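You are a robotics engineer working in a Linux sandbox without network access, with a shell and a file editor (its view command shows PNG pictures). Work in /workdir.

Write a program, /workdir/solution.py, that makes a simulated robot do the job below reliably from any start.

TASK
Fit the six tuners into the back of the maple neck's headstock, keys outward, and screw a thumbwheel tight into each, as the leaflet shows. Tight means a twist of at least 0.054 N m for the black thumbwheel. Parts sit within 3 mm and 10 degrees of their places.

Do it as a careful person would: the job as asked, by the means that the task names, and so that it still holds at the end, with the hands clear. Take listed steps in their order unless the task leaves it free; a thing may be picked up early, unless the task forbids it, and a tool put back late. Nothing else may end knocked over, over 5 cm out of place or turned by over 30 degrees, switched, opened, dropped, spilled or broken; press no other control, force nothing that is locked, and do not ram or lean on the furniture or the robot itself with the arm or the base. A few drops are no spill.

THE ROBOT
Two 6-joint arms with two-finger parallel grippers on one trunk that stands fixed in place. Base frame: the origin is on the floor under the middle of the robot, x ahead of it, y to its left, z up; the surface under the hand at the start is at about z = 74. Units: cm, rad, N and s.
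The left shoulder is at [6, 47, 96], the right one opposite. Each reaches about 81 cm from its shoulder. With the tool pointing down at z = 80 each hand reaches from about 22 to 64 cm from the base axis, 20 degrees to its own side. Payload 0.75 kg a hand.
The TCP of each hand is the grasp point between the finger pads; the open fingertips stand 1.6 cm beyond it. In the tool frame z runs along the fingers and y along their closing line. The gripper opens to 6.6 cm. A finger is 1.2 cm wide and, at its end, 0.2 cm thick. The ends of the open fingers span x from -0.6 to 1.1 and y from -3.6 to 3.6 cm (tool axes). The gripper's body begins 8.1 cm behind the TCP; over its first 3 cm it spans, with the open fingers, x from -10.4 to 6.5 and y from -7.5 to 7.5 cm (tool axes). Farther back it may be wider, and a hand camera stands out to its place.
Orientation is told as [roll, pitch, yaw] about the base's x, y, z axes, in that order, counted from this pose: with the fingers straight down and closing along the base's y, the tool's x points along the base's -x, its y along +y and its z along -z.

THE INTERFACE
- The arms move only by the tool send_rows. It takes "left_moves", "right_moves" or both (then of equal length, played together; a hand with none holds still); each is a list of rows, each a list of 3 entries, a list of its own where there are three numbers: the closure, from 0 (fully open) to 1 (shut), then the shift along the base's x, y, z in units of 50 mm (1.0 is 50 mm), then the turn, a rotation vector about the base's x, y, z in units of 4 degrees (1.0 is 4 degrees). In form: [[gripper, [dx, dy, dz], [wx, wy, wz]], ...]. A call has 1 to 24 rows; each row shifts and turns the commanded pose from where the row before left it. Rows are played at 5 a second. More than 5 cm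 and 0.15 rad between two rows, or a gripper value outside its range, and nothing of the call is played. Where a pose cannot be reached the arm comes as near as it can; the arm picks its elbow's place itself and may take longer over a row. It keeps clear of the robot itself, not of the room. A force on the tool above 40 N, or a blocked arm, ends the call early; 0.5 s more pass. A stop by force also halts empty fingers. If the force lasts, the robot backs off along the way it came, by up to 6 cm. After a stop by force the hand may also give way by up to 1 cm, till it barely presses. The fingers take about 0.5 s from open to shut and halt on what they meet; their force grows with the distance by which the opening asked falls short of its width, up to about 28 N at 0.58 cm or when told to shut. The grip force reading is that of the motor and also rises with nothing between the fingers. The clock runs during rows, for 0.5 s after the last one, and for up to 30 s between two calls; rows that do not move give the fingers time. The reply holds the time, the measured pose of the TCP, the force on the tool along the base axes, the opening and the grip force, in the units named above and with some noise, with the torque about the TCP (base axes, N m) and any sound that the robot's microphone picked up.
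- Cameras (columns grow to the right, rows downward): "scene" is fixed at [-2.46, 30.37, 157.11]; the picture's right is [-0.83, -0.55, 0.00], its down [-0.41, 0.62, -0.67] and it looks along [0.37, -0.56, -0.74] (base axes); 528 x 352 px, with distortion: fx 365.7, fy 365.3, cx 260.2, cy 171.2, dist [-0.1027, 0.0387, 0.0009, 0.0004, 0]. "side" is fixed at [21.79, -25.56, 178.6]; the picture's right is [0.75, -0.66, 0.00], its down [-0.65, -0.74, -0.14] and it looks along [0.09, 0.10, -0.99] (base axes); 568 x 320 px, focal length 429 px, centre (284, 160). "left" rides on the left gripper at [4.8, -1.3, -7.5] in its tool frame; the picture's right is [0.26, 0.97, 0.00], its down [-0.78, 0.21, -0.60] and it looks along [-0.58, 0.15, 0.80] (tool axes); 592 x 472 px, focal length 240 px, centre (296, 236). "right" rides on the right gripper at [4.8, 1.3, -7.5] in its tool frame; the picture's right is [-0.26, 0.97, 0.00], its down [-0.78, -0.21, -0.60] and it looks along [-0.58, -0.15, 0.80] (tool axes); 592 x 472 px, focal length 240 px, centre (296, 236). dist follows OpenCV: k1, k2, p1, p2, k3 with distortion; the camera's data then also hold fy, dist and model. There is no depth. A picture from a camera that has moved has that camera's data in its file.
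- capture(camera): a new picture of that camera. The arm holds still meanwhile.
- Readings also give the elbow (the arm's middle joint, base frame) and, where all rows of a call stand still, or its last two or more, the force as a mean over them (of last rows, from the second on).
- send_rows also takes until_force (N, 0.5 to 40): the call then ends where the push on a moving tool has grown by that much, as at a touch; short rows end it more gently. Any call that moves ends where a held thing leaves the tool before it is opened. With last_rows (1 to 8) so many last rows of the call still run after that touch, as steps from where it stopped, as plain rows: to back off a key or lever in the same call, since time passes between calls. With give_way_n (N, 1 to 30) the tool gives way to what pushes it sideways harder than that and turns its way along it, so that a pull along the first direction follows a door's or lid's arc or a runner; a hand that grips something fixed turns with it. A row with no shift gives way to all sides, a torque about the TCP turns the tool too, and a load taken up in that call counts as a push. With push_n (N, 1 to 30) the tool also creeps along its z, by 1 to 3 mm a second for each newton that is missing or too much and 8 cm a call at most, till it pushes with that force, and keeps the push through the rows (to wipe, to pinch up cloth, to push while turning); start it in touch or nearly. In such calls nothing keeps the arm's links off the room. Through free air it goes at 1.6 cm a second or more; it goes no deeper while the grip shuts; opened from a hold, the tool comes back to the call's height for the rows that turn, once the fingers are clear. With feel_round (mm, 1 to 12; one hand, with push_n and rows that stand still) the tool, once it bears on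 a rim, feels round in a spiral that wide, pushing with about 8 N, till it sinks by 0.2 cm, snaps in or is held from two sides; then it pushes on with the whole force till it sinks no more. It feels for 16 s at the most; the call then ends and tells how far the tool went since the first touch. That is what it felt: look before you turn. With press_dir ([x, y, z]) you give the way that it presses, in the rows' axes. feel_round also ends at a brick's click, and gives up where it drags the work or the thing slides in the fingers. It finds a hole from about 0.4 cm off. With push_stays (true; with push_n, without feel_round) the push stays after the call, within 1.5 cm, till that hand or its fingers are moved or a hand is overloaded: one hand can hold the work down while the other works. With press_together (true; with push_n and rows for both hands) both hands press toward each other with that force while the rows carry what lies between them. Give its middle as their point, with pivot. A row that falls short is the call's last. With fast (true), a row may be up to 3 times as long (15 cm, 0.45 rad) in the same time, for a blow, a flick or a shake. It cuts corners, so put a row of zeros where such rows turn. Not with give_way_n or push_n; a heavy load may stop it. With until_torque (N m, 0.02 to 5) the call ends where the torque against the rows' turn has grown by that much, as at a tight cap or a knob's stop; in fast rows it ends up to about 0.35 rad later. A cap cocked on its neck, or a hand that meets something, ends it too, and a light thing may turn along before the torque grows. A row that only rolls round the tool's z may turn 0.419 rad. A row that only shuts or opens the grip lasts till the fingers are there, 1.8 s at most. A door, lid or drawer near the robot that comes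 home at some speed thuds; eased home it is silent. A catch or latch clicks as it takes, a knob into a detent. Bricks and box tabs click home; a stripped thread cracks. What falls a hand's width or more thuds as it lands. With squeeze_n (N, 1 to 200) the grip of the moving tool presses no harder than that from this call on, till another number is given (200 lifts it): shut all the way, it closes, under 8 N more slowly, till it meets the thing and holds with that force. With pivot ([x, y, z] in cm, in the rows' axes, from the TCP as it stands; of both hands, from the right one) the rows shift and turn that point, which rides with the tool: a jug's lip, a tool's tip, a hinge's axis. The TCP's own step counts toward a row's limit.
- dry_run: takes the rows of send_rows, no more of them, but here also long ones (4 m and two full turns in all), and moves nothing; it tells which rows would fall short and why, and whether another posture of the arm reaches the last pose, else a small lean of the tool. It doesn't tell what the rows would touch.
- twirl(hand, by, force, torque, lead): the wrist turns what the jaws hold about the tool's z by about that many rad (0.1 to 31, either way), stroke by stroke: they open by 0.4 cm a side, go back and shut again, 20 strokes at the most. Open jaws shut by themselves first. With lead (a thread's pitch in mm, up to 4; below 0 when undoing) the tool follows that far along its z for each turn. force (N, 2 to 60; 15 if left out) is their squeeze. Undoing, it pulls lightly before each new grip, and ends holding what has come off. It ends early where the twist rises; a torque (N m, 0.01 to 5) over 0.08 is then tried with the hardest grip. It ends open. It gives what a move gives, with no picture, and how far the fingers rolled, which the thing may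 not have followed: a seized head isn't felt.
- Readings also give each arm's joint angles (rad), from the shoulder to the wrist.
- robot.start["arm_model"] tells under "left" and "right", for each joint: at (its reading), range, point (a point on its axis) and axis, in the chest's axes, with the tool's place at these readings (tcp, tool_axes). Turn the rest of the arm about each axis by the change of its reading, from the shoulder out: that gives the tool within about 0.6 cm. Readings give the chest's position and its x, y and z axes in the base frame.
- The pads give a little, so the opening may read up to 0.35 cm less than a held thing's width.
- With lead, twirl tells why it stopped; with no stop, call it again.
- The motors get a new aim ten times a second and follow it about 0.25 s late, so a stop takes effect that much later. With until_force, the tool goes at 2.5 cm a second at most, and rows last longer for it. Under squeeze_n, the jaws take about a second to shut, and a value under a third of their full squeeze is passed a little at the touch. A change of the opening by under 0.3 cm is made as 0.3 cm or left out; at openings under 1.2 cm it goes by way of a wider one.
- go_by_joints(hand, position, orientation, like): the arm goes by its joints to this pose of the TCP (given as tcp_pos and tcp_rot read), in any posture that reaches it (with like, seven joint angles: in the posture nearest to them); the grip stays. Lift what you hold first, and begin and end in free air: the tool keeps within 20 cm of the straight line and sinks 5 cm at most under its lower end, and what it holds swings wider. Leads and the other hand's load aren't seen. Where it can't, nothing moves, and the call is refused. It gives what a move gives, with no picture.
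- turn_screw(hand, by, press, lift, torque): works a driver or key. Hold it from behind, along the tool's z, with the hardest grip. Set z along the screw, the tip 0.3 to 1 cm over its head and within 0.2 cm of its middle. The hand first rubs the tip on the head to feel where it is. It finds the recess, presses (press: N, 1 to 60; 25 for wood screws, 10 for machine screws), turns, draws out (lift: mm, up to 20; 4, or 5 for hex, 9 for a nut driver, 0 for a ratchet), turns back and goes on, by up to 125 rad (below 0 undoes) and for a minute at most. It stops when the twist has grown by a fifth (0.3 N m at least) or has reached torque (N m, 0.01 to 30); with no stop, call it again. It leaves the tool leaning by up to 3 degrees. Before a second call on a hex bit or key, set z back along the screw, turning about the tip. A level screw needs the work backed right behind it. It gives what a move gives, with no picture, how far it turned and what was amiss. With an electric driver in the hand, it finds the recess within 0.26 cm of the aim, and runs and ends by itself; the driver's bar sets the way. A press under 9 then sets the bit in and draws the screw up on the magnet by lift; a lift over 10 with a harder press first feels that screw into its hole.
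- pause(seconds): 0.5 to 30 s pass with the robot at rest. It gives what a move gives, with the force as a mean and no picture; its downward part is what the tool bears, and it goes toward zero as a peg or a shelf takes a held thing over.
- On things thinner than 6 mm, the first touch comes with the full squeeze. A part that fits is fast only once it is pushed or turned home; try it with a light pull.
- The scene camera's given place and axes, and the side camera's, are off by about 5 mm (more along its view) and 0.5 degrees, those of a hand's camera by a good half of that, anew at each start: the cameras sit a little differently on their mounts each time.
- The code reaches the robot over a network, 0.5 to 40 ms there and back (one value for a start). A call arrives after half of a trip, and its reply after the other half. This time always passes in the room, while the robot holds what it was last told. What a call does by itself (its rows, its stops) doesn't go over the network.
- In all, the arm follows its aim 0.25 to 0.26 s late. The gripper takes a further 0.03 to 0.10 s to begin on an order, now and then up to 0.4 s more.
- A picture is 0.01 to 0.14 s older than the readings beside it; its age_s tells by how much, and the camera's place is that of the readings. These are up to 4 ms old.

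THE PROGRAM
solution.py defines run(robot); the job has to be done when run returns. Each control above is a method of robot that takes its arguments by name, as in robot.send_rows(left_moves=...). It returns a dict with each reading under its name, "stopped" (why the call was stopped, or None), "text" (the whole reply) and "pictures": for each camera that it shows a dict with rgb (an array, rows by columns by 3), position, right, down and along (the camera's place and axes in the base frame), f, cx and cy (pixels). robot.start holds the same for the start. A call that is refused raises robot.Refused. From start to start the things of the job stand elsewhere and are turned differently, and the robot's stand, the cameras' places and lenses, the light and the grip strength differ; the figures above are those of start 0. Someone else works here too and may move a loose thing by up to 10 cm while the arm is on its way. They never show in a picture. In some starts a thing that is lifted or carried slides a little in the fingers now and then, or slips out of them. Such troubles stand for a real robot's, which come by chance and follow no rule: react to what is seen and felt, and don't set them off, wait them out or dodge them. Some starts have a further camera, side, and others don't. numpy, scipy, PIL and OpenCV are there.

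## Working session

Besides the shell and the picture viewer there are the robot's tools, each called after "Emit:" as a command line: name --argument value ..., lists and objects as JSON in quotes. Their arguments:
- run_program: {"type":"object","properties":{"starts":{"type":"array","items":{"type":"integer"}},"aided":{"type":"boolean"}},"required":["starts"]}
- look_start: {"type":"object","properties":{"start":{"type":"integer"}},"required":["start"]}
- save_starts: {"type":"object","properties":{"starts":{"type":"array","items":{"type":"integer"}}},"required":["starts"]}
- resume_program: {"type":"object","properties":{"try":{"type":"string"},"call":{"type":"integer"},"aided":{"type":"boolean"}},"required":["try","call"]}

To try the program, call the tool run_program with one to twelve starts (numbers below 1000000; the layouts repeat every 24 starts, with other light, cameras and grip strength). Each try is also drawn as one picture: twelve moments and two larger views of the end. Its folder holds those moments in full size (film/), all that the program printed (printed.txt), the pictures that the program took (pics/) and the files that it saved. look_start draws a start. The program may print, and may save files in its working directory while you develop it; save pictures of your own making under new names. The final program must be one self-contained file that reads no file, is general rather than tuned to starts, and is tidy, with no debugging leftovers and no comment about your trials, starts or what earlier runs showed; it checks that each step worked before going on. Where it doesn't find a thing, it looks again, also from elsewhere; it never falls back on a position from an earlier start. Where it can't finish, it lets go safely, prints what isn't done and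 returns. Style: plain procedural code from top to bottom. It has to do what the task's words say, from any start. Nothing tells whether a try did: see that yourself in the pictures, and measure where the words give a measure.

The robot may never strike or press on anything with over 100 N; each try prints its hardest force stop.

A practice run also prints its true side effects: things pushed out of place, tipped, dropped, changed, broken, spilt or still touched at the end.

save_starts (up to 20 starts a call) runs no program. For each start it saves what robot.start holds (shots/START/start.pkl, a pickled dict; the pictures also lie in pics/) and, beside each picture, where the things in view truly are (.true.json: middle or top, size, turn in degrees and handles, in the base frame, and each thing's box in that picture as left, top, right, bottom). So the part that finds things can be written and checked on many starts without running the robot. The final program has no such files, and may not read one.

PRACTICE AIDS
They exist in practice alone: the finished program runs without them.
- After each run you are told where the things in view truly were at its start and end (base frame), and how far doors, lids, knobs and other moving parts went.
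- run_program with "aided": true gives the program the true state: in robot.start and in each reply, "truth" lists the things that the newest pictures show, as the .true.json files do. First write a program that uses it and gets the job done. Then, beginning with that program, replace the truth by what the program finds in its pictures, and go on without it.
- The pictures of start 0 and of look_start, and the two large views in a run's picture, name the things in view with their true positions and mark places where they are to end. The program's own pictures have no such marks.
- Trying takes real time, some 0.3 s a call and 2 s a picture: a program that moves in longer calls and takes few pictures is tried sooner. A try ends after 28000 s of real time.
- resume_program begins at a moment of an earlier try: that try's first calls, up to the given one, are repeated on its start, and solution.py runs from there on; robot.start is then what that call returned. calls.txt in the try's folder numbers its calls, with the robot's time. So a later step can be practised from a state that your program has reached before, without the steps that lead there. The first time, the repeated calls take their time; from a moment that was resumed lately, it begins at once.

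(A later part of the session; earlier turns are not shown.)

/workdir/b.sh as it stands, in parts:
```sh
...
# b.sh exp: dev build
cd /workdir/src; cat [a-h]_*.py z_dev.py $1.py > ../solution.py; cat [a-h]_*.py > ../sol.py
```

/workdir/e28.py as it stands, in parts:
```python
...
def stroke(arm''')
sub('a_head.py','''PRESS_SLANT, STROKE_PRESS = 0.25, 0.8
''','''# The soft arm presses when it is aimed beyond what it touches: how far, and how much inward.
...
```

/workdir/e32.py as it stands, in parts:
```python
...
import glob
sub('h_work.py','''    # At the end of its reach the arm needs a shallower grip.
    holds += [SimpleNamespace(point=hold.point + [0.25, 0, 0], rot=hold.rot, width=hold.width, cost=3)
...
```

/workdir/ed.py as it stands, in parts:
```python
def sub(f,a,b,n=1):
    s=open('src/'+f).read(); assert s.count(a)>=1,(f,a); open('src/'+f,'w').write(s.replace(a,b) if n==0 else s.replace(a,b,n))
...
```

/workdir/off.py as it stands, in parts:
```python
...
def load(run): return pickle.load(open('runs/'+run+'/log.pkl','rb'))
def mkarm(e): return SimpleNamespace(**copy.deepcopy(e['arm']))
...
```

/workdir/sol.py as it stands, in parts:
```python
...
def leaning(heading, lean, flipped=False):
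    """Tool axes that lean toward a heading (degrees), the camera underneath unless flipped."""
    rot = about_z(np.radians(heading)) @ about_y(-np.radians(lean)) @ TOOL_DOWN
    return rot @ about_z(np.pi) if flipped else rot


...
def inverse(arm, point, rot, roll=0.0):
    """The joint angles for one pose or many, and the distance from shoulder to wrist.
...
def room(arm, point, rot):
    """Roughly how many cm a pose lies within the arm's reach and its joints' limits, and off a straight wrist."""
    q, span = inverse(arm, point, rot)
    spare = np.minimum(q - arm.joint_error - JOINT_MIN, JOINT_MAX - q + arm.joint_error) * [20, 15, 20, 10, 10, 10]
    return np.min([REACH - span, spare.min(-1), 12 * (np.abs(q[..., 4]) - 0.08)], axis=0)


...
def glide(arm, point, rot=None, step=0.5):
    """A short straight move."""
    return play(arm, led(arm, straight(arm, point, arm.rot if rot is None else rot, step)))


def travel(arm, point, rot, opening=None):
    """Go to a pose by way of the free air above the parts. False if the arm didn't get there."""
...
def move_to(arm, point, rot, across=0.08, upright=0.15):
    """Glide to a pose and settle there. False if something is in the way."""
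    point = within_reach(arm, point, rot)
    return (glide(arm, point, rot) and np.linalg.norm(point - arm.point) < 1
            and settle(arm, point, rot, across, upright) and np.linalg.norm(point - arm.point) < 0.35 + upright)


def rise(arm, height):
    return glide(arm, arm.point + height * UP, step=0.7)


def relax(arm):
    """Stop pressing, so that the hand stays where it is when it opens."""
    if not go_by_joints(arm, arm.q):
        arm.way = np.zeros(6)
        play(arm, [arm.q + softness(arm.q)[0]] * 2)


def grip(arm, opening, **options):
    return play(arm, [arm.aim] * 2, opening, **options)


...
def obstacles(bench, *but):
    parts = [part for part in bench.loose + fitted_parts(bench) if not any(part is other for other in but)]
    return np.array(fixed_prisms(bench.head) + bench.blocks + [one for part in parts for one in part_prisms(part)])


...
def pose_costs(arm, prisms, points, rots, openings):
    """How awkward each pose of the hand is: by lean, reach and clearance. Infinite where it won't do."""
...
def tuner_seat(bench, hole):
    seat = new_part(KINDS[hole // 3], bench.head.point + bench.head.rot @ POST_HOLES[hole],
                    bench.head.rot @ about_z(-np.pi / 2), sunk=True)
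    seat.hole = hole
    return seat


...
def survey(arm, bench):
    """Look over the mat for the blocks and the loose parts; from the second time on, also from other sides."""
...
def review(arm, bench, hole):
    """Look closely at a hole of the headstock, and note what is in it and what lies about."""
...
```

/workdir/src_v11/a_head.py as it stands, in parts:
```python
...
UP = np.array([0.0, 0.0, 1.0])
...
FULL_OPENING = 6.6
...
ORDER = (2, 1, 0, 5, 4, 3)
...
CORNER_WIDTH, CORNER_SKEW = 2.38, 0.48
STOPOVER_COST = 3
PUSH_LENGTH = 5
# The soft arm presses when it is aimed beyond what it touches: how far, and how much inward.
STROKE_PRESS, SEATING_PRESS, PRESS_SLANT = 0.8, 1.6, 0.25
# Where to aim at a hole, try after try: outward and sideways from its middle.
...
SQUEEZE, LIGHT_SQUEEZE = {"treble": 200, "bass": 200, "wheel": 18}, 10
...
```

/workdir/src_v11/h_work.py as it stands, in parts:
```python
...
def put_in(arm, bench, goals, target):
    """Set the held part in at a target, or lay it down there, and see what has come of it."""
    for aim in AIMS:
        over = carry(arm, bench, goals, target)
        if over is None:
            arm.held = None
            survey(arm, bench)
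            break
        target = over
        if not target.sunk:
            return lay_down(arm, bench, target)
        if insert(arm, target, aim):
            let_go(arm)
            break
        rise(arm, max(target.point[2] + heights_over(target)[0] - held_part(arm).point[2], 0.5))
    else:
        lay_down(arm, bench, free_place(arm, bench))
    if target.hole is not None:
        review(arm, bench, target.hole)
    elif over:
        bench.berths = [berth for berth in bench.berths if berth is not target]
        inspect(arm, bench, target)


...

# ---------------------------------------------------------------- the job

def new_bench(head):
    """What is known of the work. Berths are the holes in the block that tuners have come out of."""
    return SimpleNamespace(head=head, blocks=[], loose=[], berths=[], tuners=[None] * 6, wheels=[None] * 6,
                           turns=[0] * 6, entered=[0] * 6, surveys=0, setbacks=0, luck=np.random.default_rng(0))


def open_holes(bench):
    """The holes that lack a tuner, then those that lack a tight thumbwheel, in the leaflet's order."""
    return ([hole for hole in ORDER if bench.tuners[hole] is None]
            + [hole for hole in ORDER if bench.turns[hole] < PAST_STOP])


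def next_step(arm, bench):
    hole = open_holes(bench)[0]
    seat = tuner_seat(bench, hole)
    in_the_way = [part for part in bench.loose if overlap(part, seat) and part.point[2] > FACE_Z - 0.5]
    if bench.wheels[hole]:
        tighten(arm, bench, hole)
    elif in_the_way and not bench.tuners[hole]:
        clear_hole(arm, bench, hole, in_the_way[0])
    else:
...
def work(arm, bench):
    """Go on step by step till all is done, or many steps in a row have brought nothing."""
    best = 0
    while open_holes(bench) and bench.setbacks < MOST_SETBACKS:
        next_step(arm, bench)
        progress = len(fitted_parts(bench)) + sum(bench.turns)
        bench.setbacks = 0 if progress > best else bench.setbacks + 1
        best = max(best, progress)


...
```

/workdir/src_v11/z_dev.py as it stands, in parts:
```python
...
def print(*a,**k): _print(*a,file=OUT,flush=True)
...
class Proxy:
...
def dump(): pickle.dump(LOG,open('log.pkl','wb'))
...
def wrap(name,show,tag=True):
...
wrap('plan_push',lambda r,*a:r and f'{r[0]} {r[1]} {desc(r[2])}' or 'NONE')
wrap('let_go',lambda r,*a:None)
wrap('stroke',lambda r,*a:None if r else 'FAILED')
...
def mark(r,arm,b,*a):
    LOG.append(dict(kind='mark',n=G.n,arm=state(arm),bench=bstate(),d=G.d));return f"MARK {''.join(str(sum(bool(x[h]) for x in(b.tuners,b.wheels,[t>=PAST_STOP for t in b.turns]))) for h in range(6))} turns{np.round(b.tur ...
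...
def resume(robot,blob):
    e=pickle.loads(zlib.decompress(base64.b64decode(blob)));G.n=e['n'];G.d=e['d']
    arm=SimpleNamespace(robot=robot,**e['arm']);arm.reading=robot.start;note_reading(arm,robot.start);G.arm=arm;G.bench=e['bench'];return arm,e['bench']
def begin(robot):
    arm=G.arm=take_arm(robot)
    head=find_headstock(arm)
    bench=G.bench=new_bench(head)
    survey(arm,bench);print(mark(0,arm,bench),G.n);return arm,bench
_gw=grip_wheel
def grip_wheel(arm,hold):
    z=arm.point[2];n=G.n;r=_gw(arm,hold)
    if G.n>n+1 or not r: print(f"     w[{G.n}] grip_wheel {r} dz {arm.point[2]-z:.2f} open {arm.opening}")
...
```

View /workdir/v/a.png

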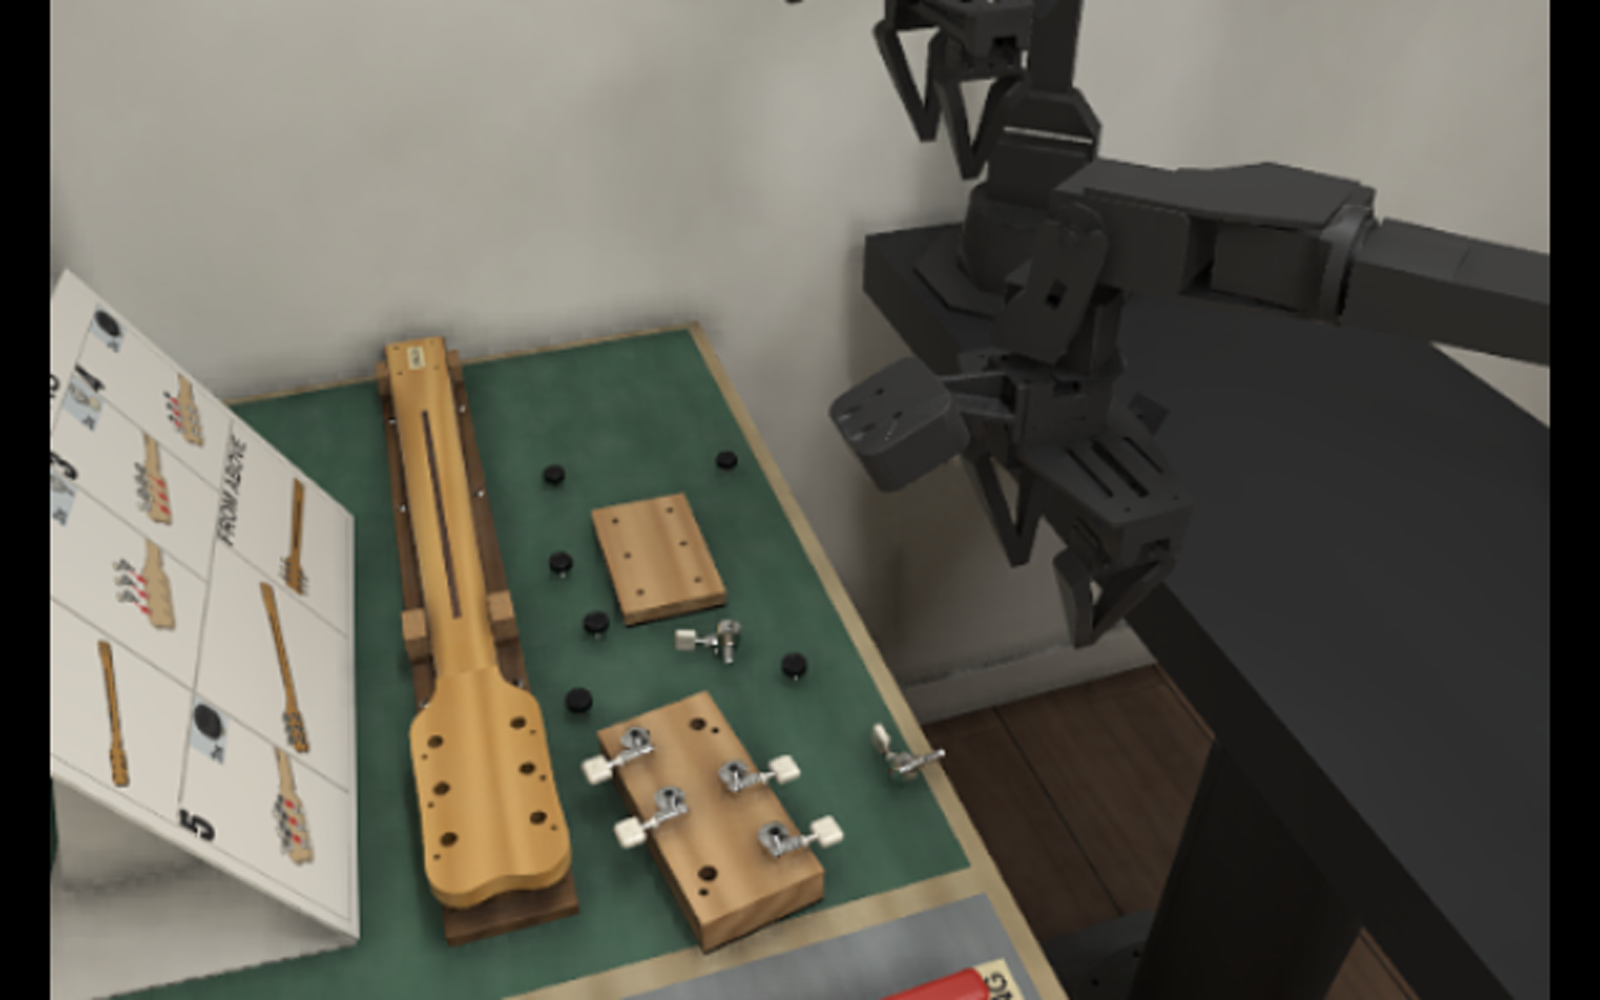

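```bash
cd /workdir && cat t42.py; cat > t120.py <<'E'
from off import *
import glob
# neck slide per tighten call, by hole and phase
rows=[]
for f in sorted(glob.glob('runs/0[456]*/log.pkl')):
    run=f.split('/')[1]
    L=load(run);M=[e for e in L if e['kind']=='mark']
    if len(M)<20: continue
    s=int(run.split('start')[1])%24
    out=[]
    for a,b in zip(M,M[1:]):
        A,B=a['bench'],b['bench']
        ch=[h for h in range(6) if B.turns[h]>A.turns[h]]
        if not ch: continue
        def ny(n):
            T=[t for e in L if e.get('truth') and e['n']<=n and e['n']>n-8 for t in e['truth'] if t['name'].startswith('treble') and t['centre'][2]>77.8]
            N=[t['centre'][1] for e in L if e.get('truth') and e['n']<=n and e['n']>n-8 for t in e['truth'] if 'neck' in t['name']]
            return N[-1] if N else np.nan
        out.append(f"{ch[0]}{'ab'[int(B.turns[ch[0]]>3.6)]}:{ny(b['n'])-ny(a['n']):+.1f}")
    print(run,s,' '.join(out))
E
python3 t120.py
```

```text
from off import *
L=load(sys.argv[1]);a,b=int(sys.argv[2]),int(sys.argv[3]);prev=None
for e in L:
    if e['kind']=='go' and a<=e['n']<=b:
        A=mkarm(e);s=''
        if A.held is not None:
            p=held_part(A);c=p.point+(p.rot@[-.4,1.45*(1 if p.kind=='treble' else -1),-.6] if p.kind!='wheel' else 0);last=c
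            s=f"part{p.point.round(2)} r{np.degrees(turn_vector(p.rot@about_z(np.pi/2))).round(0)}"
        else: c=A.point
        t=min(e['truth'],key=lambda t:np.linalg.norm(t['centre']-c))
        print(e['n'],e['tag'][:5],s or A.point.round(2),'dq',((A.q-prev.q)*1000).round() if prev else '','lead',((A.aim-A.q-softness(A.q)[0])*1000).round(),'o',A.opening,t['centre'],t['yaw'],t['tilt']);prev=A
040_start144 0 2a:+0.2 2b:+0.0 1a:+0.0 1a:+0.1 1b:+0.0 0a:+0.1 0b:+0.0 5a:+0.1 5b:+0.1 4a:+0.0 4b:+0.0 3a:+0.0 3b:+0.1
040_start145 1 2a:+0.1 2a:+0.0 2b:+0.0 1a:+0.2 1a:+0.0 1b:+0.0 0a:+0.0 0b:+0.0 5a:+0.1 5b:+0.0 4a:+0.1 4b:+0.0 3a:+0.0 3b:+0.1
040_start146 2 2a:+0.2 2a:+0.0 2a:-0.2 2b:+0.1 1a:+0.1 1b:+0.0 0a:+0.1 0b:+0.1 5a:+0.1 5b:+0.0 4a:+0.0 4b:+0.0 3a:+0.0 3b:+0.0
040_start149 5 2a:+0.1 2b:+0.0 1a:+0.1 1b:+0.1 0a:+0.1 0b:+0.0 5a:+0.0 5b:+0.0 4a:+0.1 4b:+0.0 3a:+0.0 3b:+0.0
040_start152 8 2a:+0.1 2b:+0.1 1a:+0.0 1b:+0.0 0a:+0.0 0b:+0.0 5a:+0.0 5b:+0.0 4a:+0.0 4b:+0.0 3a:+0.0 3b:+0.1
040_start153 9 2a:+0.1 2b:+0.1 1a:+0.0 1b:+0.0
040_start163 19 2a:+0.1 2b:+0.0 1a:+0.1 1b:+0.0 0a:+0.0 0b:+0.0 5a:+0.1 5b:+0.0 4a:+0.1 4b:+0.0 3a:+0.0 3b:+0.0
045_start170 2 2a:+0.0 2a:+0.0 2a:+0.0 2a:+0.0 2a:+0.0 2a:+0.0 2a:+0.0 2a:+0.0 2a:+0.0 2a:+0.0 2a:+0.0 2a:+0.1 2a:+0.0 2b:+0.0 1a:+0.0 1b:+0.0 0a:+0.0 0b:+0.0 5a:+0.0 5b:+0.0 5b:+0.0 4a:+0.2 4a:+0.0 4b:+0.0 3a:+0.1 3b:+0.0
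045_start173 5 2a:+0.0 2b:+0.1 1a:+0.2 1b:-0.1 0a:+0.0 0b:+0.0 5a:+0.1 5b:+0.0 4a:+0.0 4b:+0.1 3a:+0.0 3b:+0.0
045_start177 9 2a:+0.0 2b:+0.2 1a:+0.0 1b:+0.1 0a:+0.0 0a:+0.0
045_start178 10 2a:+0.2 2a:+0.0 2b:+0.0 1a:+0.2 1a:+0.0 1a:+0.0 1a:+0.0 1b:+0.0 0a:+0.0 0b:+0.1 5a:+0.0 5a:+0.1 5a:+0.0 5b:-0.1 4a:+0.1
045_start179 11 2a:+0.1 2b:+0.0 1a:+0.1 1b:+0.0 0a:+0.0 0b:+0.1 5a:+0.0 5a:+0.0 5a:+0.0 5b:+0.0 4a:+0.0 4b:+0.1 3a:+0.0 3b:+0.0
045_start180 12 2a:+0.0 2a:+0.1 2a:+0.0 2b:+0.0 1a:+0.0 1b:+0.0 0a:+0.0 0b:+0.1
045_start182 14 2a:+0.0 2b:+0.0 1a:+0.1 1b:-0.1 0a:+0.2 0a:+0.0 0b:+0.0 5a:+0.0 5a:+0.0 5b:+0.0 4a:+0.0 4b:+0.0 3a:+0.0 3b:+0.0
045_start183 15 2a:+0.1 2b:-0.1 1a:+0.2 1b:+0.0 0a:+0.1 0a:+0.0 0a:+0.0 0b:+0.0 0b:+0.0 5a:+0.0 5b:+0.0 4a:+0.0 4b:+0.1 3a:+0.0 3a:+0.0 3b:+0.0
045_start188 20 2a:+0.0 2b:+0.1 1a:+0.0 1b:+0.0 0a:+0.0 0b:+0.0 5a:+0.0 5b:+0.0 4a:+0.1 4b:+0.0 3a:+0.0 3b:+0.0
047_start189 21 2a:+0.2 2b:+0.1 1a:+0.0 1b:+0.0 0a:+0.0 0b:+0.0 5a:+0.2 5b:+0.1 4a:+0.1 4b:+0.0 3a:+0.0 3b:+0.0
047_start191 23 2a:+0.1 2b:+0.1 1a:+0.1 1b:+0.0 0a:+0.0 0b:+0.1 5a:+0.0 5b:+0.0 4a:+0.1 4b:+0.0 3a:+0.0 3a:+0.0 3b:+0.0
047_start192 0 2a:+0.1 2b:+0.1 1a:+0.0 1b:+0.1 0a:+0.0 0a:+0.0 0a:+0.1 0b:+0.0 5a:+0.1 5b:+0.2 4a:+0.0 4b:+0.0 3a:+0.0 3b:+0.0
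047_start193 1 2a:+0.2 2b:+0.0 1a:+0.1 1b:+0.0 0a:+0.1 0b:+0.0 5a:+0.1 5b:+0.0 4a:+0.0 4b:+0.1 3a:+0.0 3b:+0.0
047_start194 2 2a:+0.1 2a:+0.1 2b:+0.0 1a:+0.1 1b:+0.1 0a:+0.1 0b:+0.0 5a:+0.1 5a:+0.0 5b:+0.1 4a:+0.0 4b:+0.1 3a:+0.0 3b:+0.0
047_start195 3 2a:+0.1 2b:+0.0 1a:+0.1 1b:+0.0 0a:+0.1 0b:+0.0 5a:+0.0 5b:+0.2 4a:+0.0 4b:+0.0 3a:+0.0 3b:+0.1
047_start196 4 2a:+0.1 2b:+0.0 1a:+0.0 1b:+0.1 0a:+0.1 0a:+0.0 0b:+0.0 5a:+0.0 5b:+0.1 4a:+0.0 4b:+0.0 3a:+0.0 3b:+0.0
047_start197 5 2a:+0.2 2b:+0.0 2b:+0.0 1a:+0.1 1b:+0.1 0a:+0.0 0b:+0.1 5a:+0.0 5b:+0.1 4a:+0.0 4b:+0.1 3a:+0.0 3b:+0.0
047_start198 6 2a:+0.2 2b:+0.1 1a:+0.0 1b:+0.1 0a:+0.0 0b:+0.0 5a:+0.2 5b:+0.0 4a:+0.0 4a:+0.0 4b:+0.1 3a:+0.1 3b:+0.0
047_start199 7 2a:+0.1 2b:+0.0 1a:+0.1 1b:+0.1 0a:+0.0 0b:+0.1 5a:+0.0 5b:+0.0 4a:+0.0 4a:+0.0 4a:+0.1 4b:+0.0 3a:+0.1 3a:+0.0 3b:+0.1
047_start200 8 2a:+0.1 2b:+0.0 1a:+0.0 1b:+0.0 0a:+0.0 0b:+0.0 5a:+0.0 5b:+0.0 4a:+0.1 4b:+0.0 3a:+0.0 3b:+0.0
049_start201 9 2a:+0.1 2b:+0.0 1a:+0.0 1a:+0.1 1b:+0.0 0a:+0.1 0b:+0.0 5a:+0.1 5a:+0.0 5a:+0.0 5b:+0.0 4a:+0.1 4b:+0.0 3a:+0.1 3b:+0.0
049_start202 10 2a:+0.1 2b:+0.1 1a:+0.1 1b:+0.1 0a:+0.0 0b:+0.0 5a:+0.1 5b:+0.1 4a:+0.1 4b:+0.1 3a:+0.0 3b:+0.1
049_start203 11 2a:+0.0 2b:+0.1 1a:+0.1 1b:+0.1 0a:+0.0 0a:+0.0 0a:+0.0 0b:+0.0 5a:+0.1 5b:+0.1 4a:+0.0 4b:+0.0 3a:+0.0 3a:+0.0 3b:+0.1
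049_start204 12 2a:+0.1 2a:+0.0 2b:+0.0 1a:+0.0 1b:+0.0 0a:+0.1 0a:+0.0 0b:+0.0 5a:+0.0 5b:+0.1 4a:+0.0 4b:+0.0 3a:+0.0 3b:+0.0
049_start205 13 2a:+0.1 2b:+0.0 1a:+0.0 1b:+0.1 0a:+0.1 0a:+0.0 0b:+0.0 5a:+0.1 5a:+0.0 5b:+0.1 4a:+0.0 4b:+0.0 3a:+0.1 3b:+0.0
049_start206 14 2a:+0.2 2b:+0.1 1a:+0.1 1b:+0.0 0a:+0.1 0a:+0.0 0b:+0.0 5a:+0.1 5b:+0.0 4a:+0.0 4a:+0.0 4b:+0.0 3a:+0.1 3b:+0.0
049_start207 15 2a:+0.1 2b:+0.1 1a:+0.1 1a:+0.1 1b:+0.0 0a:+0.1 0b:+0.1 5a:+0.0 5b:+0.0 4a:+0.0 4b:+0.0 3a:+0.0 3b:+0.0
049_start208 16 2a:+0.1 2a:+0.0 2b:+0.1 1a:+0.0 1b:+0.1 0a:+0.0 0b:+0.1 5a:+0.2 5b:+0.0 4a:+0.0 4b:+0.0 3a:+0.1 3b:+0.0
049_start209 17 2a:+0.1 2b:+0.0 1a:+0.1 1b:+0.0 0a:+0.1 0b:+0.1 5a:+0.1 5b:+0.0 4a:+0.0 4b:+0.1 3a:+0.0 3b:+0.0 3b:+0.0
049_start210 18 2a:+0.2 2a:+0.2 2b:+0.1 1a:+0.0 1a:+0.0 1a:+0.0 1b:+0.1 0a:+0.1 0b:+0.0 5a:+0.1 5b:+0.0 4a:+0.1 4b:+0.0 3a:+0.0 3b:+0.0
049_start211 19 2a:+0.1 2b:+0.0 1a:+0.0 1a:+0.1 1b:+0.0 0a:+0.0 0b:+0.1 5a:+0.0 5b:+0.0 4a:+0.0 4b:+0.1 3a:+0.0 3a:+0.0 3b:+0.0
049_start212 20 2a:+0.2 2b:+0.0 1a:+0.0 1b:+0.0 0a:+0.2 0b:+0.0 5a:+0.1 5b:+0.1 4a:+0.0 4b:+0.1 3a:+0.0 3b:+0.0
051_start218 2 2a:+0.0 2a:+0.1
053_start242 2 2a:+0.2 2a:+0.0 2a:+0.0 2a:+0.0 2a:+0.0 2b:+0.2 1a:+0.2 1a:+0.0 1b:+0.0 0a:+0.1 0b:+0.0 5a:+0.1 5b:+0.1 4a:+0.0 4a:+0.1 4b:+0.0 3a:+0.0 3b:+0.0
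053_start247 7 2a:+0.1 2a:+0.1 2b:+0.0 1a:+0.1 1b:+0.0 0a:+0.1 0a:+0.0 0b:+0.1 5a:+0.1 5b:+0.1 4a:+0.0 4a:+0.0 4b:+0.0 3a:+0.1 3b:+0.0
053_start266 2 2a:+0.1 2a:+0.1 2a:+0.0 2a:+0.1 2a:+0.0 2b:+0.2 1a:+0.2 1b:+0.0 0a:+0.1 0b:+0.0 5a:+0.1 5b:+0.1 4a:+0.1 4b:+0.0 3a:+0.0 3b:+0.0
053_start271 7 2a:+0.1 2a:+0.0 2a:+0.1 2b:+0.2 1a:+0.0 1b:+0.1 0a:+0.0 0a:+0.0 0b:+0.1 5a:+0.0 5a:+0.1 5b:+0.0 4a:+0.1 4b:+0.0 3a:+0.0 3b:+0.0
053_start290 2 
053_start314 2 2a:+0.0 2a:+0.0 2a:+0.1 2a:+0.0 2a:+0.1 2a:+0.0 2a:+0.1 2b:+0.1 1a:+0.1 1a:+0.0 1a:+0.0 1a:+0.1 1b:+0.0 0a:+0.0 0b:+0.0 5a:+0.1 5b:+0.0 4a:+0.0 4a:+0.1 4b:+0.0 3a:+0.0 3a:+0.0 3b:+0.0
060_start225 9 2a:+0.0 2a:+0.1 2b:+0.0 1a:+0.1 1b:+0.0 0a:+0.1 0a:+0.0 0b:+0.0 5a:+0.0 5b:+0.1 5b:+0.0 4a:+0.0 4b:+0.1 3a:+0.0 3b:+0.0
060_start229 13 2a:+0.2 2b:+0.1 1a:+0.1 1b:+0.0 0a:+0.1 0b:+0.0 5a:+0.1 5b:+0.1 4a:+0.1 4b:+0.0 3a:+0.0 3b:+0.0
060_start295 7 2a:+0.0 2a:+0.2 2a:+0.1 2b:+0.3 1a:+0.0 1a:+0.0 1b:+0.1 0a:+0.1 0b:+0.0 5a:+0.1 5a:+0.0 5a:+0.1 5a:+0.0 5b:+0.0 4a:+0.1 4a:+0.0 4a:+0.0 4b:+0.0 3a:+0.1 3b:+0.0
060_start319 7 2a:+0.2 2b:+0.3 1a:+0.0 1a:+0.0 1a:+0.0 1a:+0.0 1b:+0.1 0a:+0.1 0b:+0.1 5a:+0.0 5a:+0.0 5b:+0.1 4a:+0.0 4b:+0.1 3a:+0.0 3b:+0.1
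060_start338 2 2a:+0.2 2a:+0.2 2a:+0.1 2a:+0.3 2a:+0.0 2a:+0.0 2a:+0.0
060_start362 2 2a:+0.1 2b:+0.2 1a:+0.1 1b:+0.0 0a:+0.1 0b:+0.0 5a:+0.2 5a:+0.0 5b:+0.0 4a:+0.0 4b:+0.0 3a:+0.1 3b:+0.0
060_start386 2 2a:+0.3 2b:+0.3 1a:+0.0 1a:+0.1 1b:+0.0 0a:+0.0 0b:+0.1 5a:+0.2 5b:+0.1 4a:+0.0 4b:+0.1 3a:+0.0 3b:+0.1
060_start410 2 2a:+0.0 2a:+0.1 2a:+0.0 2a:+0.2 2a:+0.1 2b:+0.2 2b:+0.0 1a:+0.0 1b:+0.0 0a:+0.1 0a:+0.0 0b:+0.0 5a:+0.1 5a:+0.1 5b:+0.0 4a:+0.0 4a:+0.0 4b:+0.0 3a:+0.0 3b:+0.0
```

```bash
cd /workdir && cat > t121.py <<'E'
import cv2,json,numpy as np
ims=[]
for s in (2,7):
    j=json.load(open(f'shots/{s}/pics/000_scene.json'));print(j)
    im=cv2.imread(f'shots/{s}/pics/000_scene.png');sc=3
    im=cv2.resize(im,None,fx=sc,fy=sc,interpolation=cv2.INTER_CUBIC)
    R=np.array([j['right'],j['down'],j['along']]);K=np.array([[j['f'],0,j['cx']],[0,j.get('fy',j['f']),j['cy']],[0,0,1]])
    def pr(X):
        X=(np.array(X,float)-j['position'])@R.T
        return cv2.projectPoints(X,np.zeros(3),np.zeros(3),K,np.array(j.get('dist',[0]*5),float))[0].reshape(-1,2)
    for y,c in ((-60,(0,0,255)),(-62,(0,255,255)),(-64,(255,0,0)),(-66,(0,255,0))):
        for z,xs in ((74,np.arange(30,90,3)),(0,np.arange(10,80,3))):
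            for p in pr([[x,y,z] for x in xs]): cv2.circle(im,tuple(((p+.5)*sc).astype(int).tolist()),1,c,-1)
    for p in pr([[x,-61.45,78.9] for x in (61.5,64.3,67.1)]): cv2.circle(im,tuple(((p+.5)*sc).astype(int).tolist()),2,(255,0,255),-1)
    ims.append(im[200:800,200:1400])
cv2.imwrite('v/a.png',np.vstack(ims))
E
python3 t121.py
```

```text
{'position': [43.79, 48.09, 144.16], 'right': [-0.9994, 0.0335, 0.0], 'down': [0.0214, 0.6392, -0.7687], 'along': [-0.0257, -0.7683, -0.6396], 'f': 404.7, 'cx': 260.2, 'cy': 171.2, 'fy': 404.2, 'dist': [-0.1027, 0.0387, 0.0009, 0.0004, 0], 'model': 'radial', 'age_s': 0.115}
{'position': [81.81, 13.98, 159.24], 'right': [-0.6106, 0.7919, 0.0], 'down': [0.6768, 0.5219, -0.5192], 'along': [-0.4112, -0.317, -0.8547], 'f': 345.2, 'cx': 260.2, 'cy': 171.2, 'fy': 344.8, 'dist': [-0.1027, 0.0387, 0.0009, 0.0004, 0], 'model': 'radial', 'age_s': 0.119}
```

View /workdir/v/a.png

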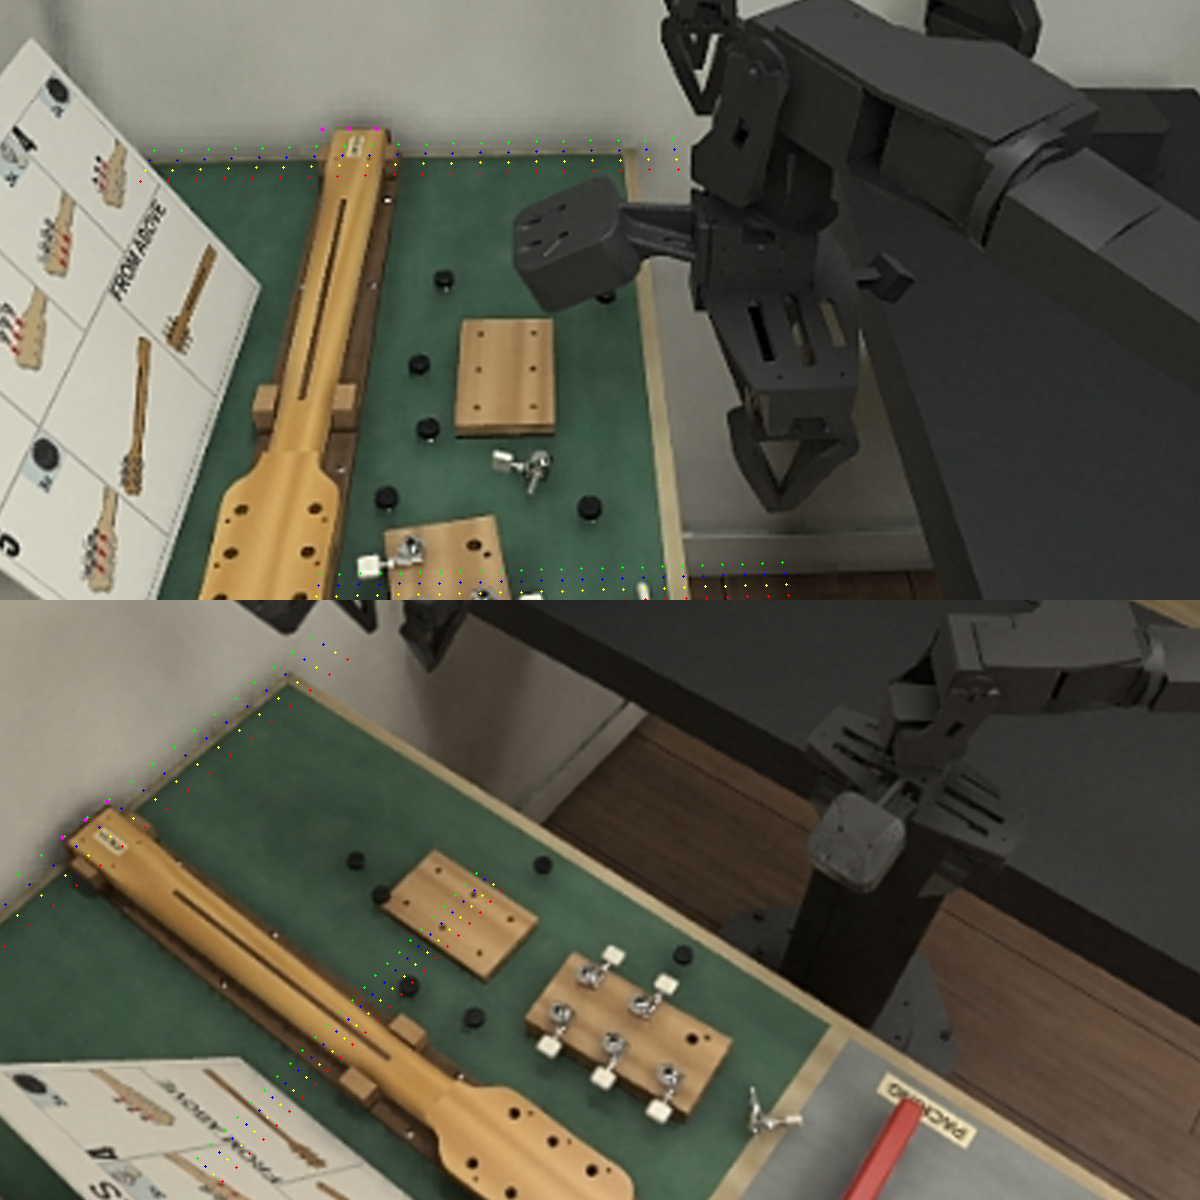

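```bash
cd /workdir && cat ed.py && grep -n "def obstacles" -A22 src/*.py | head -40 && cat src/x15.py && grep -n "def look_at" -A32 src/c_cam.py
```

```text
def sub(f,a,b,n=1):
    s=open('src/'+f).read(); assert s.count(a)>=1,(f,a); open('src/'+f,'w').write(s.replace(a,b) if n==0 else s.replace(a,b,n))
def func(f,name,new):
    import re
    s=open('src/'+f).read(); m=re.search(r'^def '+name+r'\(.*?(?=\n\n\n|\Z)',s,re.S|re.M); assert m,name
    open('src/'+f,'w').write(s[:m.start()]+new.strip('\n')+('\n' if m.end()==len(s) else '')+s[m.end():])
src/e_find.py:285:def obstacles(bench, *but):
src/e_find.py-286-    parts = [part for part in bench.loose + fitted_parts(bench) if not any(part is other for other in but)]
src/e_find.py-287-    return np.array(fixed_prisms(bench.head) + bench.blocks + [one for part in parts for one in part_prisms(part)])
def run(robot):
    robot=Proxy(robot)
    try:
        arm,bench=resume(robot,BLOB);hole=open_holes(bench)[0];bench.setbacks=1
        for _ in range(8):
            next_step(arm,bench);bench.setbacks+=1
            if bench.tuners[hole]: break
    finally: dump()
62:def look_at(arm, target, distance, swing=0, lean=-5):
63-    """Take a picture of a place, from a heading that differs by swing from the arm's own."""
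64-    for less in range(0, 90, 10):
65-        point, rot = viewing_pose(arm, target, distance, bearing(arm, target) + swing - less, lean)
66-        if point[1] + (HAND_POINTS @ rot[1]).min() > arm.wall + 2:
67-            break
68-    travel(arm, point, rot, FULL_OPENING)
69-    return snap(arm)
70-
71-
72-def finger_edges(opening):
73-    """Points on the fingers' outlines in the tool frame, and the edges' directions there."""
74-    near = np.array([0.768, opening / 2 + 0.009, 1.612]) - PINCH
75-    far = np.array([-0.173, opening / 2 + 0.009, 1.623]) - PINCH
76-    outer = near + [0, 0.38, 0]
77-    edges = ((far, near, 8), (far + [-1.274, 0.36, -3.5], far, 16), (outer, outer + [0.51, 1.06, -2.5], 16))
78-    points, ways = [], []
79-    for side in (-1, 1):
80-        for a, b, count in edges:
81-            points.append((a + (b - a) * np.linspace(0.12, 0.88, count)[:, None]) * [1, side, 1])
82-            ways.append(np.tile((b - a) * [side, 1, side], (count, 1)))
83-    return np.vstack(points), np.vstack(ways)
84-
85-
86-def rising_edges(gray, pixels, normals, reach):
87-    """How far along each normal the steepest step from dark to light lies, and its strength."""
88-    steps = np.arange(-reach - 1.5, reach + 1.51, 0.25)
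89-    values = sample(gray, pixels[:, None] + steps[:, None] * normals[:, None])
90-    slope = ndimage.gaussian_filter1d(values, 2, axis=1, order=1)
91-    rows, best = np.arange(len(pixels)), slope[:, 6:-6].argmax(1) + 6
92-    a, b, c = (slope[rows, best + k] for k in (-1, 0, 1))
93-    offset = steps[best] + 0.25 * np.clip(0.5 * (a - c) / np.minimum(a - 2 * b + c, -1e-6), -1, 1)
94-    return offset, b / (values[rows, best] + 10)
```

```bash
cd /workdir && cat > e40.py <<'E'
from ed import *
sub('a_head.py','''STOPOVER_COST = 3
''','''STOPOVER_COST = 3
# How far from the shoulder the arm still works easily, and by how much it slides a neck that lies farther.
EASY_REACH, NECK_DRAW = 75, 2.2
''')
sub('h_work.py','''# ---------------------------------------------------------------- the job
''','''# ---------------------------------------------------------------- the job

def draw_neck(arm, bench):
    """Grip the neck by its shaft and slide it a little along its cradle, which brings the headstock nearer."""
    along = bench.head.rot[:, 1]
    poses = [(bench.head.point - distance * along - 1.7 * UP, bench.head.rot @ leaning(90, lean, flipped))
             for distance in range(24, 41, 2) for lean in range(0, 46, 5) for flipped in (False, True)]
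    costs = pose_costs(arm, obstacles(bench), *map(np.array, zip(*poses)), np.full(len(poses), FULL_OPENING))
    point, rot = poses[costs.argmin()]
    if np.isfinite(costs.min()) and travel(arm, point + 3.5 * UP, rot, FULL_OPENING):
        if move_to(arm, point + 2.5 * UP, rot, 0.2, 0.4) and move_to(arm, point, rot, 0.3, 0.3):
            grip(arm, 0, squeeze_n=SQUEEZE["wheel"])
            goal = arm.point - NECK_DRAW * along
            for beyond in np.arange(0, 3.1, 0.5):
                if (arm.point - goal) @ along < 0.3 or not glide(arm, goal - beyond * along, rot):
                    break
            relax(arm)
            grip(arm, FULL_OPENING)
        rise(arm, 3.5)
    review(arm, bench, ORDER[0])

''')
sub('h_work.py','''    best = 0
    while open_holes''','''    best = 0
    while open_holes''')
sub('h_work.py','''        survey(arm, bench)
        work(arm, bench)
''','''        survey(arm, bench)
        if np.linalg.norm((tuner_seat(bench, ORDER[0]).point - arm.shoulder)[:2]) > EASY_REACH:
            draw_neck(arm, bench)
        work(arm, bench)
''')
sub('z_dev.py','''    survey(arm,bench);print(mark(0,arm,bench),G.n);return arm,bench''','''    survey(arm,bench);print(mark(0,arm,bench),G.n)
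    if np.linalg.norm((tuner_seat(bench, ORDER[0]).point - arm.shoulder)[:2]) > EASY_REACH:
        draw_neck(arm, bench);print(mark(0,arm,bench),G.n)
    return arm,bench''')
sub('z_dev.py',"wrap('let_go'","wrap('draw_neck',lambda r,arm,b:f'{b.head.point}')\nwrap('let_go'")
E
python3 e40.py && cat > src/x17.py <<'E'
def run(robot):
    robot=Proxy(robot)
    try:
        arm,bench=resume(robot,BLOB) if 'BLOB' in globals() else begin(robot)
        if 'BLOB' in globals(): draw_neck(arm,bench)
    finally: dump()
E
./b.sh x17 && python3 names.py sol.py && cat > t122.py <<'E'
from off import *
for run in ('060_start338','060_start295','060_start386'):
    L=load(run);e=[e for e in L if e['kind']=='mark'][0];arm=mkarm(e);bench=e['bench'];print(e['n'],np.linalg.norm((tuner_seat(bench, ORDER[0]).point - arm.shoulder)[:2]))
    along = bench.head.rot[:, 1]
    par=[(d,l,f) for d in range(24, 41, 2) for l in range(0, 46, 5) for f in (False, True)]
    poses = [(bench.head.point - distance * along - 1.7 * UP, bench.head.rot @ leaning(90, lean, flipped)) for distance,lean,flipped in par]
    costs = pose_costs(arm, obstacles(bench), *map(np.array, zip(*poses)), np.full(len(poses), FULL_OPENING))
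    for k in np.argsort(costs)[:4]: print(par[k],costs[k],poses[k][0],room(arm,*poses[k]),inverse(arm,*poses[k])[0])
E
python3 t122.py
```

```text
undefined set() | unused ['run']
42 76.81108954739278
(40, 5, False) 2.120094714970251 [ 64.581 -44.679  76.9  ] 1.5790816605944897 [ 0.013  1.088  0.707  0.089  1.347 -1.578]
(38, 10, False) 2.134228454369901 [ 64.58  -42.679  76.9  ] 1.5836950680114015 [ 0.016  1.091  0.707  0.179  1.344 -1.595]
(36, 15, False) 2.151374923209966 [ 64.58  -40.679  76.9  ] 1.5906525538057181 [ 0.019  1.097  0.708  0.269  1.34  -1.614]
(40, 0, False) 2.1515861682315234 [ 64.581 -44.679  76.9  ] 1.5241073422982865 [ 0.045  1.09   0.699 -0.     1.352 -1.526]
44 76.21147437587635
(40, 0, False) 1.7813725465519747 [ 64.232 -45.225  76.9  ] 1.8946300421605287 [ 0.036  1.067  0.746 -0.     1.328 -1.535]
(40, 5, False) 1.782519789995866 [ 64.232 -45.225  76.9  ] 1.9330856537015606 [ 0.004  1.065  0.751  0.09   1.326 -1.589]
(40, 0, True) 1.7944484945236614 [ 64.232 -45.225  76.9  ] 1.912919061525109 [ 0.025  1.066  0.749 -0.     1.327  1.596]
(38, 10, False) 1.801788526654051 [ 64.232 -43.225  76.9  ] 1.9392394902620183 [ 0.007  1.069  0.752  0.18   1.324 -1.608]
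44 76.79469081022911
(40, 5, False) 2.2883363074463174 [ 64.724 -44.889  76.9  ] 1.438306839895489 [ 0.01   1.097  0.688  0.089  1.357 -1.58 ]
(38, 10, False) 2.2987019609307633 [ 64.723 -42.889  76.9  ] 1.4435221134463632 [ 0.012  1.1    0.689  0.179  1.354 -1.597]
(36, 15, False) 2.310282483772765 [ 64.723 -40.889  76.9  ] 1.451171273657394 [ 0.016  1.106  0.69   0.268  1.35  -1.615]
(40, 0, False) 2.319386635973991 [ 64.724 -44.889  76.9  ] 1.3902933352253797 [ 0.041  1.099  0.681  0.     1.361 -1.53 ]
```

```bash
cd /workdir && sed -i 's/for distance in range(24, 41, 2) for lean/for distance in range(24, 33, 2) for lean/' src/h_work.py && sed -i 's/range(24, 41, 2)/range(24, 33, 2)/' t122.py && ./b.sh x17 && python3 t122.py && python3 names.py sol.py
```

```text
42 76.81108954739278
(32, 25, False) 2.2447423377903357 [ 64.579 -36.679  76.9  ] 1.595531162617796 [ 0.028  1.117  0.709  0.45   1.328 -1.656]
(32, 20, False) 2.246211060281013 [ 64.579 -36.679  76.9  ] 1.5161316814787824 [ 0.057  1.111  0.698  0.36   1.327 -1.6  ]
(30, 25, False) 2.321452552786306 [ 64.579 -34.679  76.9  ] 1.5056983183930797 [ 0.062  1.123  0.697  0.451  1.319 -1.622]
(32, 30, False) 2.341533598565406 [ 64.579 -36.679  76.9  ] 1.4748348333824903 [-0.     1.13   0.711  0.54   1.337 -1.709]
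44 76.21147437587635
(32, 20, False) 1.8962226950131595 [ 64.232 -37.225  76.9  ] 1.8933711131717033 [ 0.048  1.087  0.746  0.362  1.308 -1.617]
(32, 25, False) 1.9423000844427305 [ 64.232 -37.225  76.9  ] 1.9575974929337079 [ 0.019  1.095  0.754  0.452  1.311 -1.674]
(32, 15, False) 1.9465663489992477 [ 64.232 -37.225  76.9  ] 1.7705778566038433 [ 0.079  1.085  0.731  0.27   1.313 -1.56 ]
(30, 25, False) 1.9810085532555775 [ 64.232 -35.225  76.9  ] 1.8854599888725971 [ 0.053  1.099  0.745  0.453  1.301 -1.641]
44 76.79469081022911
(32, 25, False) 2.389632033177855 [ 64.721 -36.889  76.9  ] 1.4579436606392733 [ 0.024  1.126  0.691  0.449  1.338 -1.655]
(32, 20, False) 2.399527777330272 [ 64.721 -36.889  76.9  ] 1.3850779075027688 [ 0.054  1.12   0.681  0.359  1.337 -1.601]
(30, 25, False) 2.4685948754463167 [ 64.721 -34.889  76.9  ] 1.375717074362285 [ 0.058  1.132  0.679  0.45   1.329 -1.622]
(32, 30, False) 2.5039745144397316 [ 64.721 -36.889  76.9  ] 1.3177733990774978 [-0.004  1.14   0.692  0.538  1.347 -1.707]
undefined set() | unused ['run']
```

Emit:
run_program --starts '[338,295]' --aided true

```text
start 338: the program ran to its end; ended at 95 s after 57 calls; force stops 1, the hardest at 40 N; side effects: none; picture: runs/061_start338/film.png
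truly, at the start (base frame, cm): treble side tuner middle [37.0, -1.8, 75.3], turned 97.0 degrees; treble side tuner middle [54.9, 0.3, 76.6], turned -80.0 degrees; treble side tuner middle [55.9, -5.1, 76.6], turned -80.0 degrees; bass side tuner middle [46.7, 4.5, 76.6], turned -80.0 degrees; bass side tuner middle [47.7, -0.9, 76.6], turned -80.0 degrees; bass side tuner middle [47.1, -15.2, 75.3], turned 164.0 degrees; black thumbwheel middle [41.7, -11.6, 74.8], turned 92.0 degrees; black thumbwheel middle [54.4, -40.1, 74.8], turned -78.0 degrees; black thumbwheel middle [54.5, -20.4, 74.8], turned -138.0 degrees; black thumbwheel middle [57.2, -13.0, 74.8], turned 64.0 degrees; black thumbwheel middle [39.4, -37.4, 74.8], turned 108.0 degrees; black thumbwheel middle [55.8, -28.2, 74.8], turned -82.0 degrees; thumbwheel block middle [48.3, -27.0, 74.8], turned -90.0 degrees; tuner block middle [51.3, -0.5, 75.6], turned -80.0 degrees; red tape gun middle [55.6, 19.4, 76.9], turned 2.0 degrees; maple guitar neck middle [64.3, -29.2, 77.6], turned -90.0 degrees
truly, at the end (base frame, cm): treble side tuner middle [37.0, -1.8, 75.3], turned 97.0 degrees; treble side tuner middle [54.9, 0.3, 76.6], turned -80.0 degrees; treble side tuner middle [55.9, -5.1, 76.6], turned -80.0 degrees; bass side tuner middle [46.7, 4.5, 76.6], turned -80.0 degrees; bass side tuner middle [47.7, -0.9, 76.6], turned -80.0 degrees; bass side tuner middle [47.1, -15.2, 75.3], turned 164.0 degrees; black thumbwheel middle [41.7, -11.6, 74.8], turned 92.0 degrees; black thumbwheel middle [54.4, -40.1, 74.8], turned -78.0 degrees; black thumbwheel middle [57.2, -13.0, 74.8], turned 64.0 degrees; black thumbwheel middle [39.4, -37.4, 74.8], turned 108.0 degrees; black thumbwheel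 middle [55.8, -28.2, 74.8], turned -82.0 degrees; tuner block middle [51.3, -0.5, 75.6], turned -80.0 degrees; red tape gun middle [55.6, 19.4, 76.9], turned 2.0 degrees; thumbwheel block middle [48.3, -27.0, 74.8], turned -90.0 degrees; tuner leaflet middle [82.2, -19.9, 87.3], turned -92.0 degrees; maple guitar neck middle [64.2, -29.3, 77.6], turned -90.0 degrees
truly, parts that move: brown carton back bottom flap turns from 90 (shut) to 0 (open) degrees: 0 at the start, 0 to 0 on the way, 0 at the end; brown carton right wall turns from 90 (shut) to 0 (open) degrees: 2 at the start, 2 to 2 on the way, 2 at the end; brown carton back wall turns from 90 (shut) to 0 (open) degrees: 178 at the start, 178 to 178 on the way, 178 at the end; brown carton right bottom flap turns from 90 (shut) to 0 (open) degrees: -0 at the start, -0 to -0 on the way, -0 at the end

start 295: the program ran to its end; ended at 105 s after 62 calls; force stops 0; side effects: none; picture: runs/061_start295/film.png
truly, at the start (base frame, cm): treble side tuner middle [52.3, -0.4, 76.6], turned -85.0 degrees; treble side tuner middle [52.8, -5.9, 76.6], turned -85.0 degrees; treble side tuner middle [53.2, -11.4, 76.6], turned -85.0 degrees; bass side tuner middle [47.0, 7.6, 75.3], turned -51.0 degrees; bass side tuner middle [45.5, -6.5, 76.6], turned -85.0 degrees; bass side tuner middle [45.9, -12.0, 76.6], turned -85.0 degrees; black thumbwheel middle [39.1, -24.0, 74.8], turned 156.0 degrees; black thumbwheel middle [39.1, -7.2, 74.8], turned 77.0 degrees; black thumbwheel middle [49.9, -39.1, 74.8], turned -148.0 degrees; black thumbwheel middle [57.1, -25.5, 74.8], turned 150.0 degrees; black thumbwheel middle [51.6, -33.9, 75.5], turned 13.0 degrees; black thumbwheel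 middle [55.9, -18.6, 74.8], turned 17.0 degrees; thumbwheel block middle [48.3, -27.0, 74.8], turned -90.0 degrees; tuner block middle [49.1, -6.4, 75.6], turned -85.0 degrees; maple guitar neck middle [64.3, -29.2, 77.6], turned -90.0 degrees; red tape gun middle [55.7, 19.4, 76.9], turned 2.0 degrees
truly, at the end (base frame, cm): treble side tuner middle [52.3, -0.4, 76.6], turned -85.0 degrees; treble side tuner middle [52.8, -5.9, 76.6], turned -85.0 degrees; treble side tuner middle [53.2, -11.4, 76.6], turned -85.0 degrees; bass side tuner middle [47.0, 7.6, 75.3], turned -51.0 degrees; bass side tuner middle [45.5, -6.5, 76.6], turned -85.0 degrees; bass side tuner middle [45.9, -12.0, 76.6], turned -85.0 degrees; black thumbwheel middle [39.1, -24.0, 74.8], turned 156.0 degrees; black thumbwheel middle [39.1, -7.2, 74.8], turned 77.0 degrees; black thumbwheel middle [49.9, -39.1, 74.8], turned -148.0 degrees; black thumbwheel middle [57.1, -25.5, 74.8], turned 150.0 degrees; black thumbwheel middle [51.6, -33.9, 75.5], turned 13.0 degrees; black thumbwheel middle [55.9, -18.6, 74.8], turned 17.0 degrees; tuner block middle [49.1, -6.4, 75.6], turned -85.0 degrees; red tape gun middle [55.7, 19.4, 76.9], turned 2.0 degrees; tuner leaflet middle [81.3, -12.2, 87.3], turned -90.0 degrees; thumbwheel block middle [48.3, -27.0, 74.8], turned -90.0 degrees
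truly, parts that move: brown carton right bottom flap turns from 90 (shut) to 0 (open) degrees: -0 at the start, -0 to -0 on the way, -0 at the end; brown carton back bottom flap turns from 90 (shut) to 0 (open) degrees: 0 at the start, 0 to 0 on the way, 0 at the end
```

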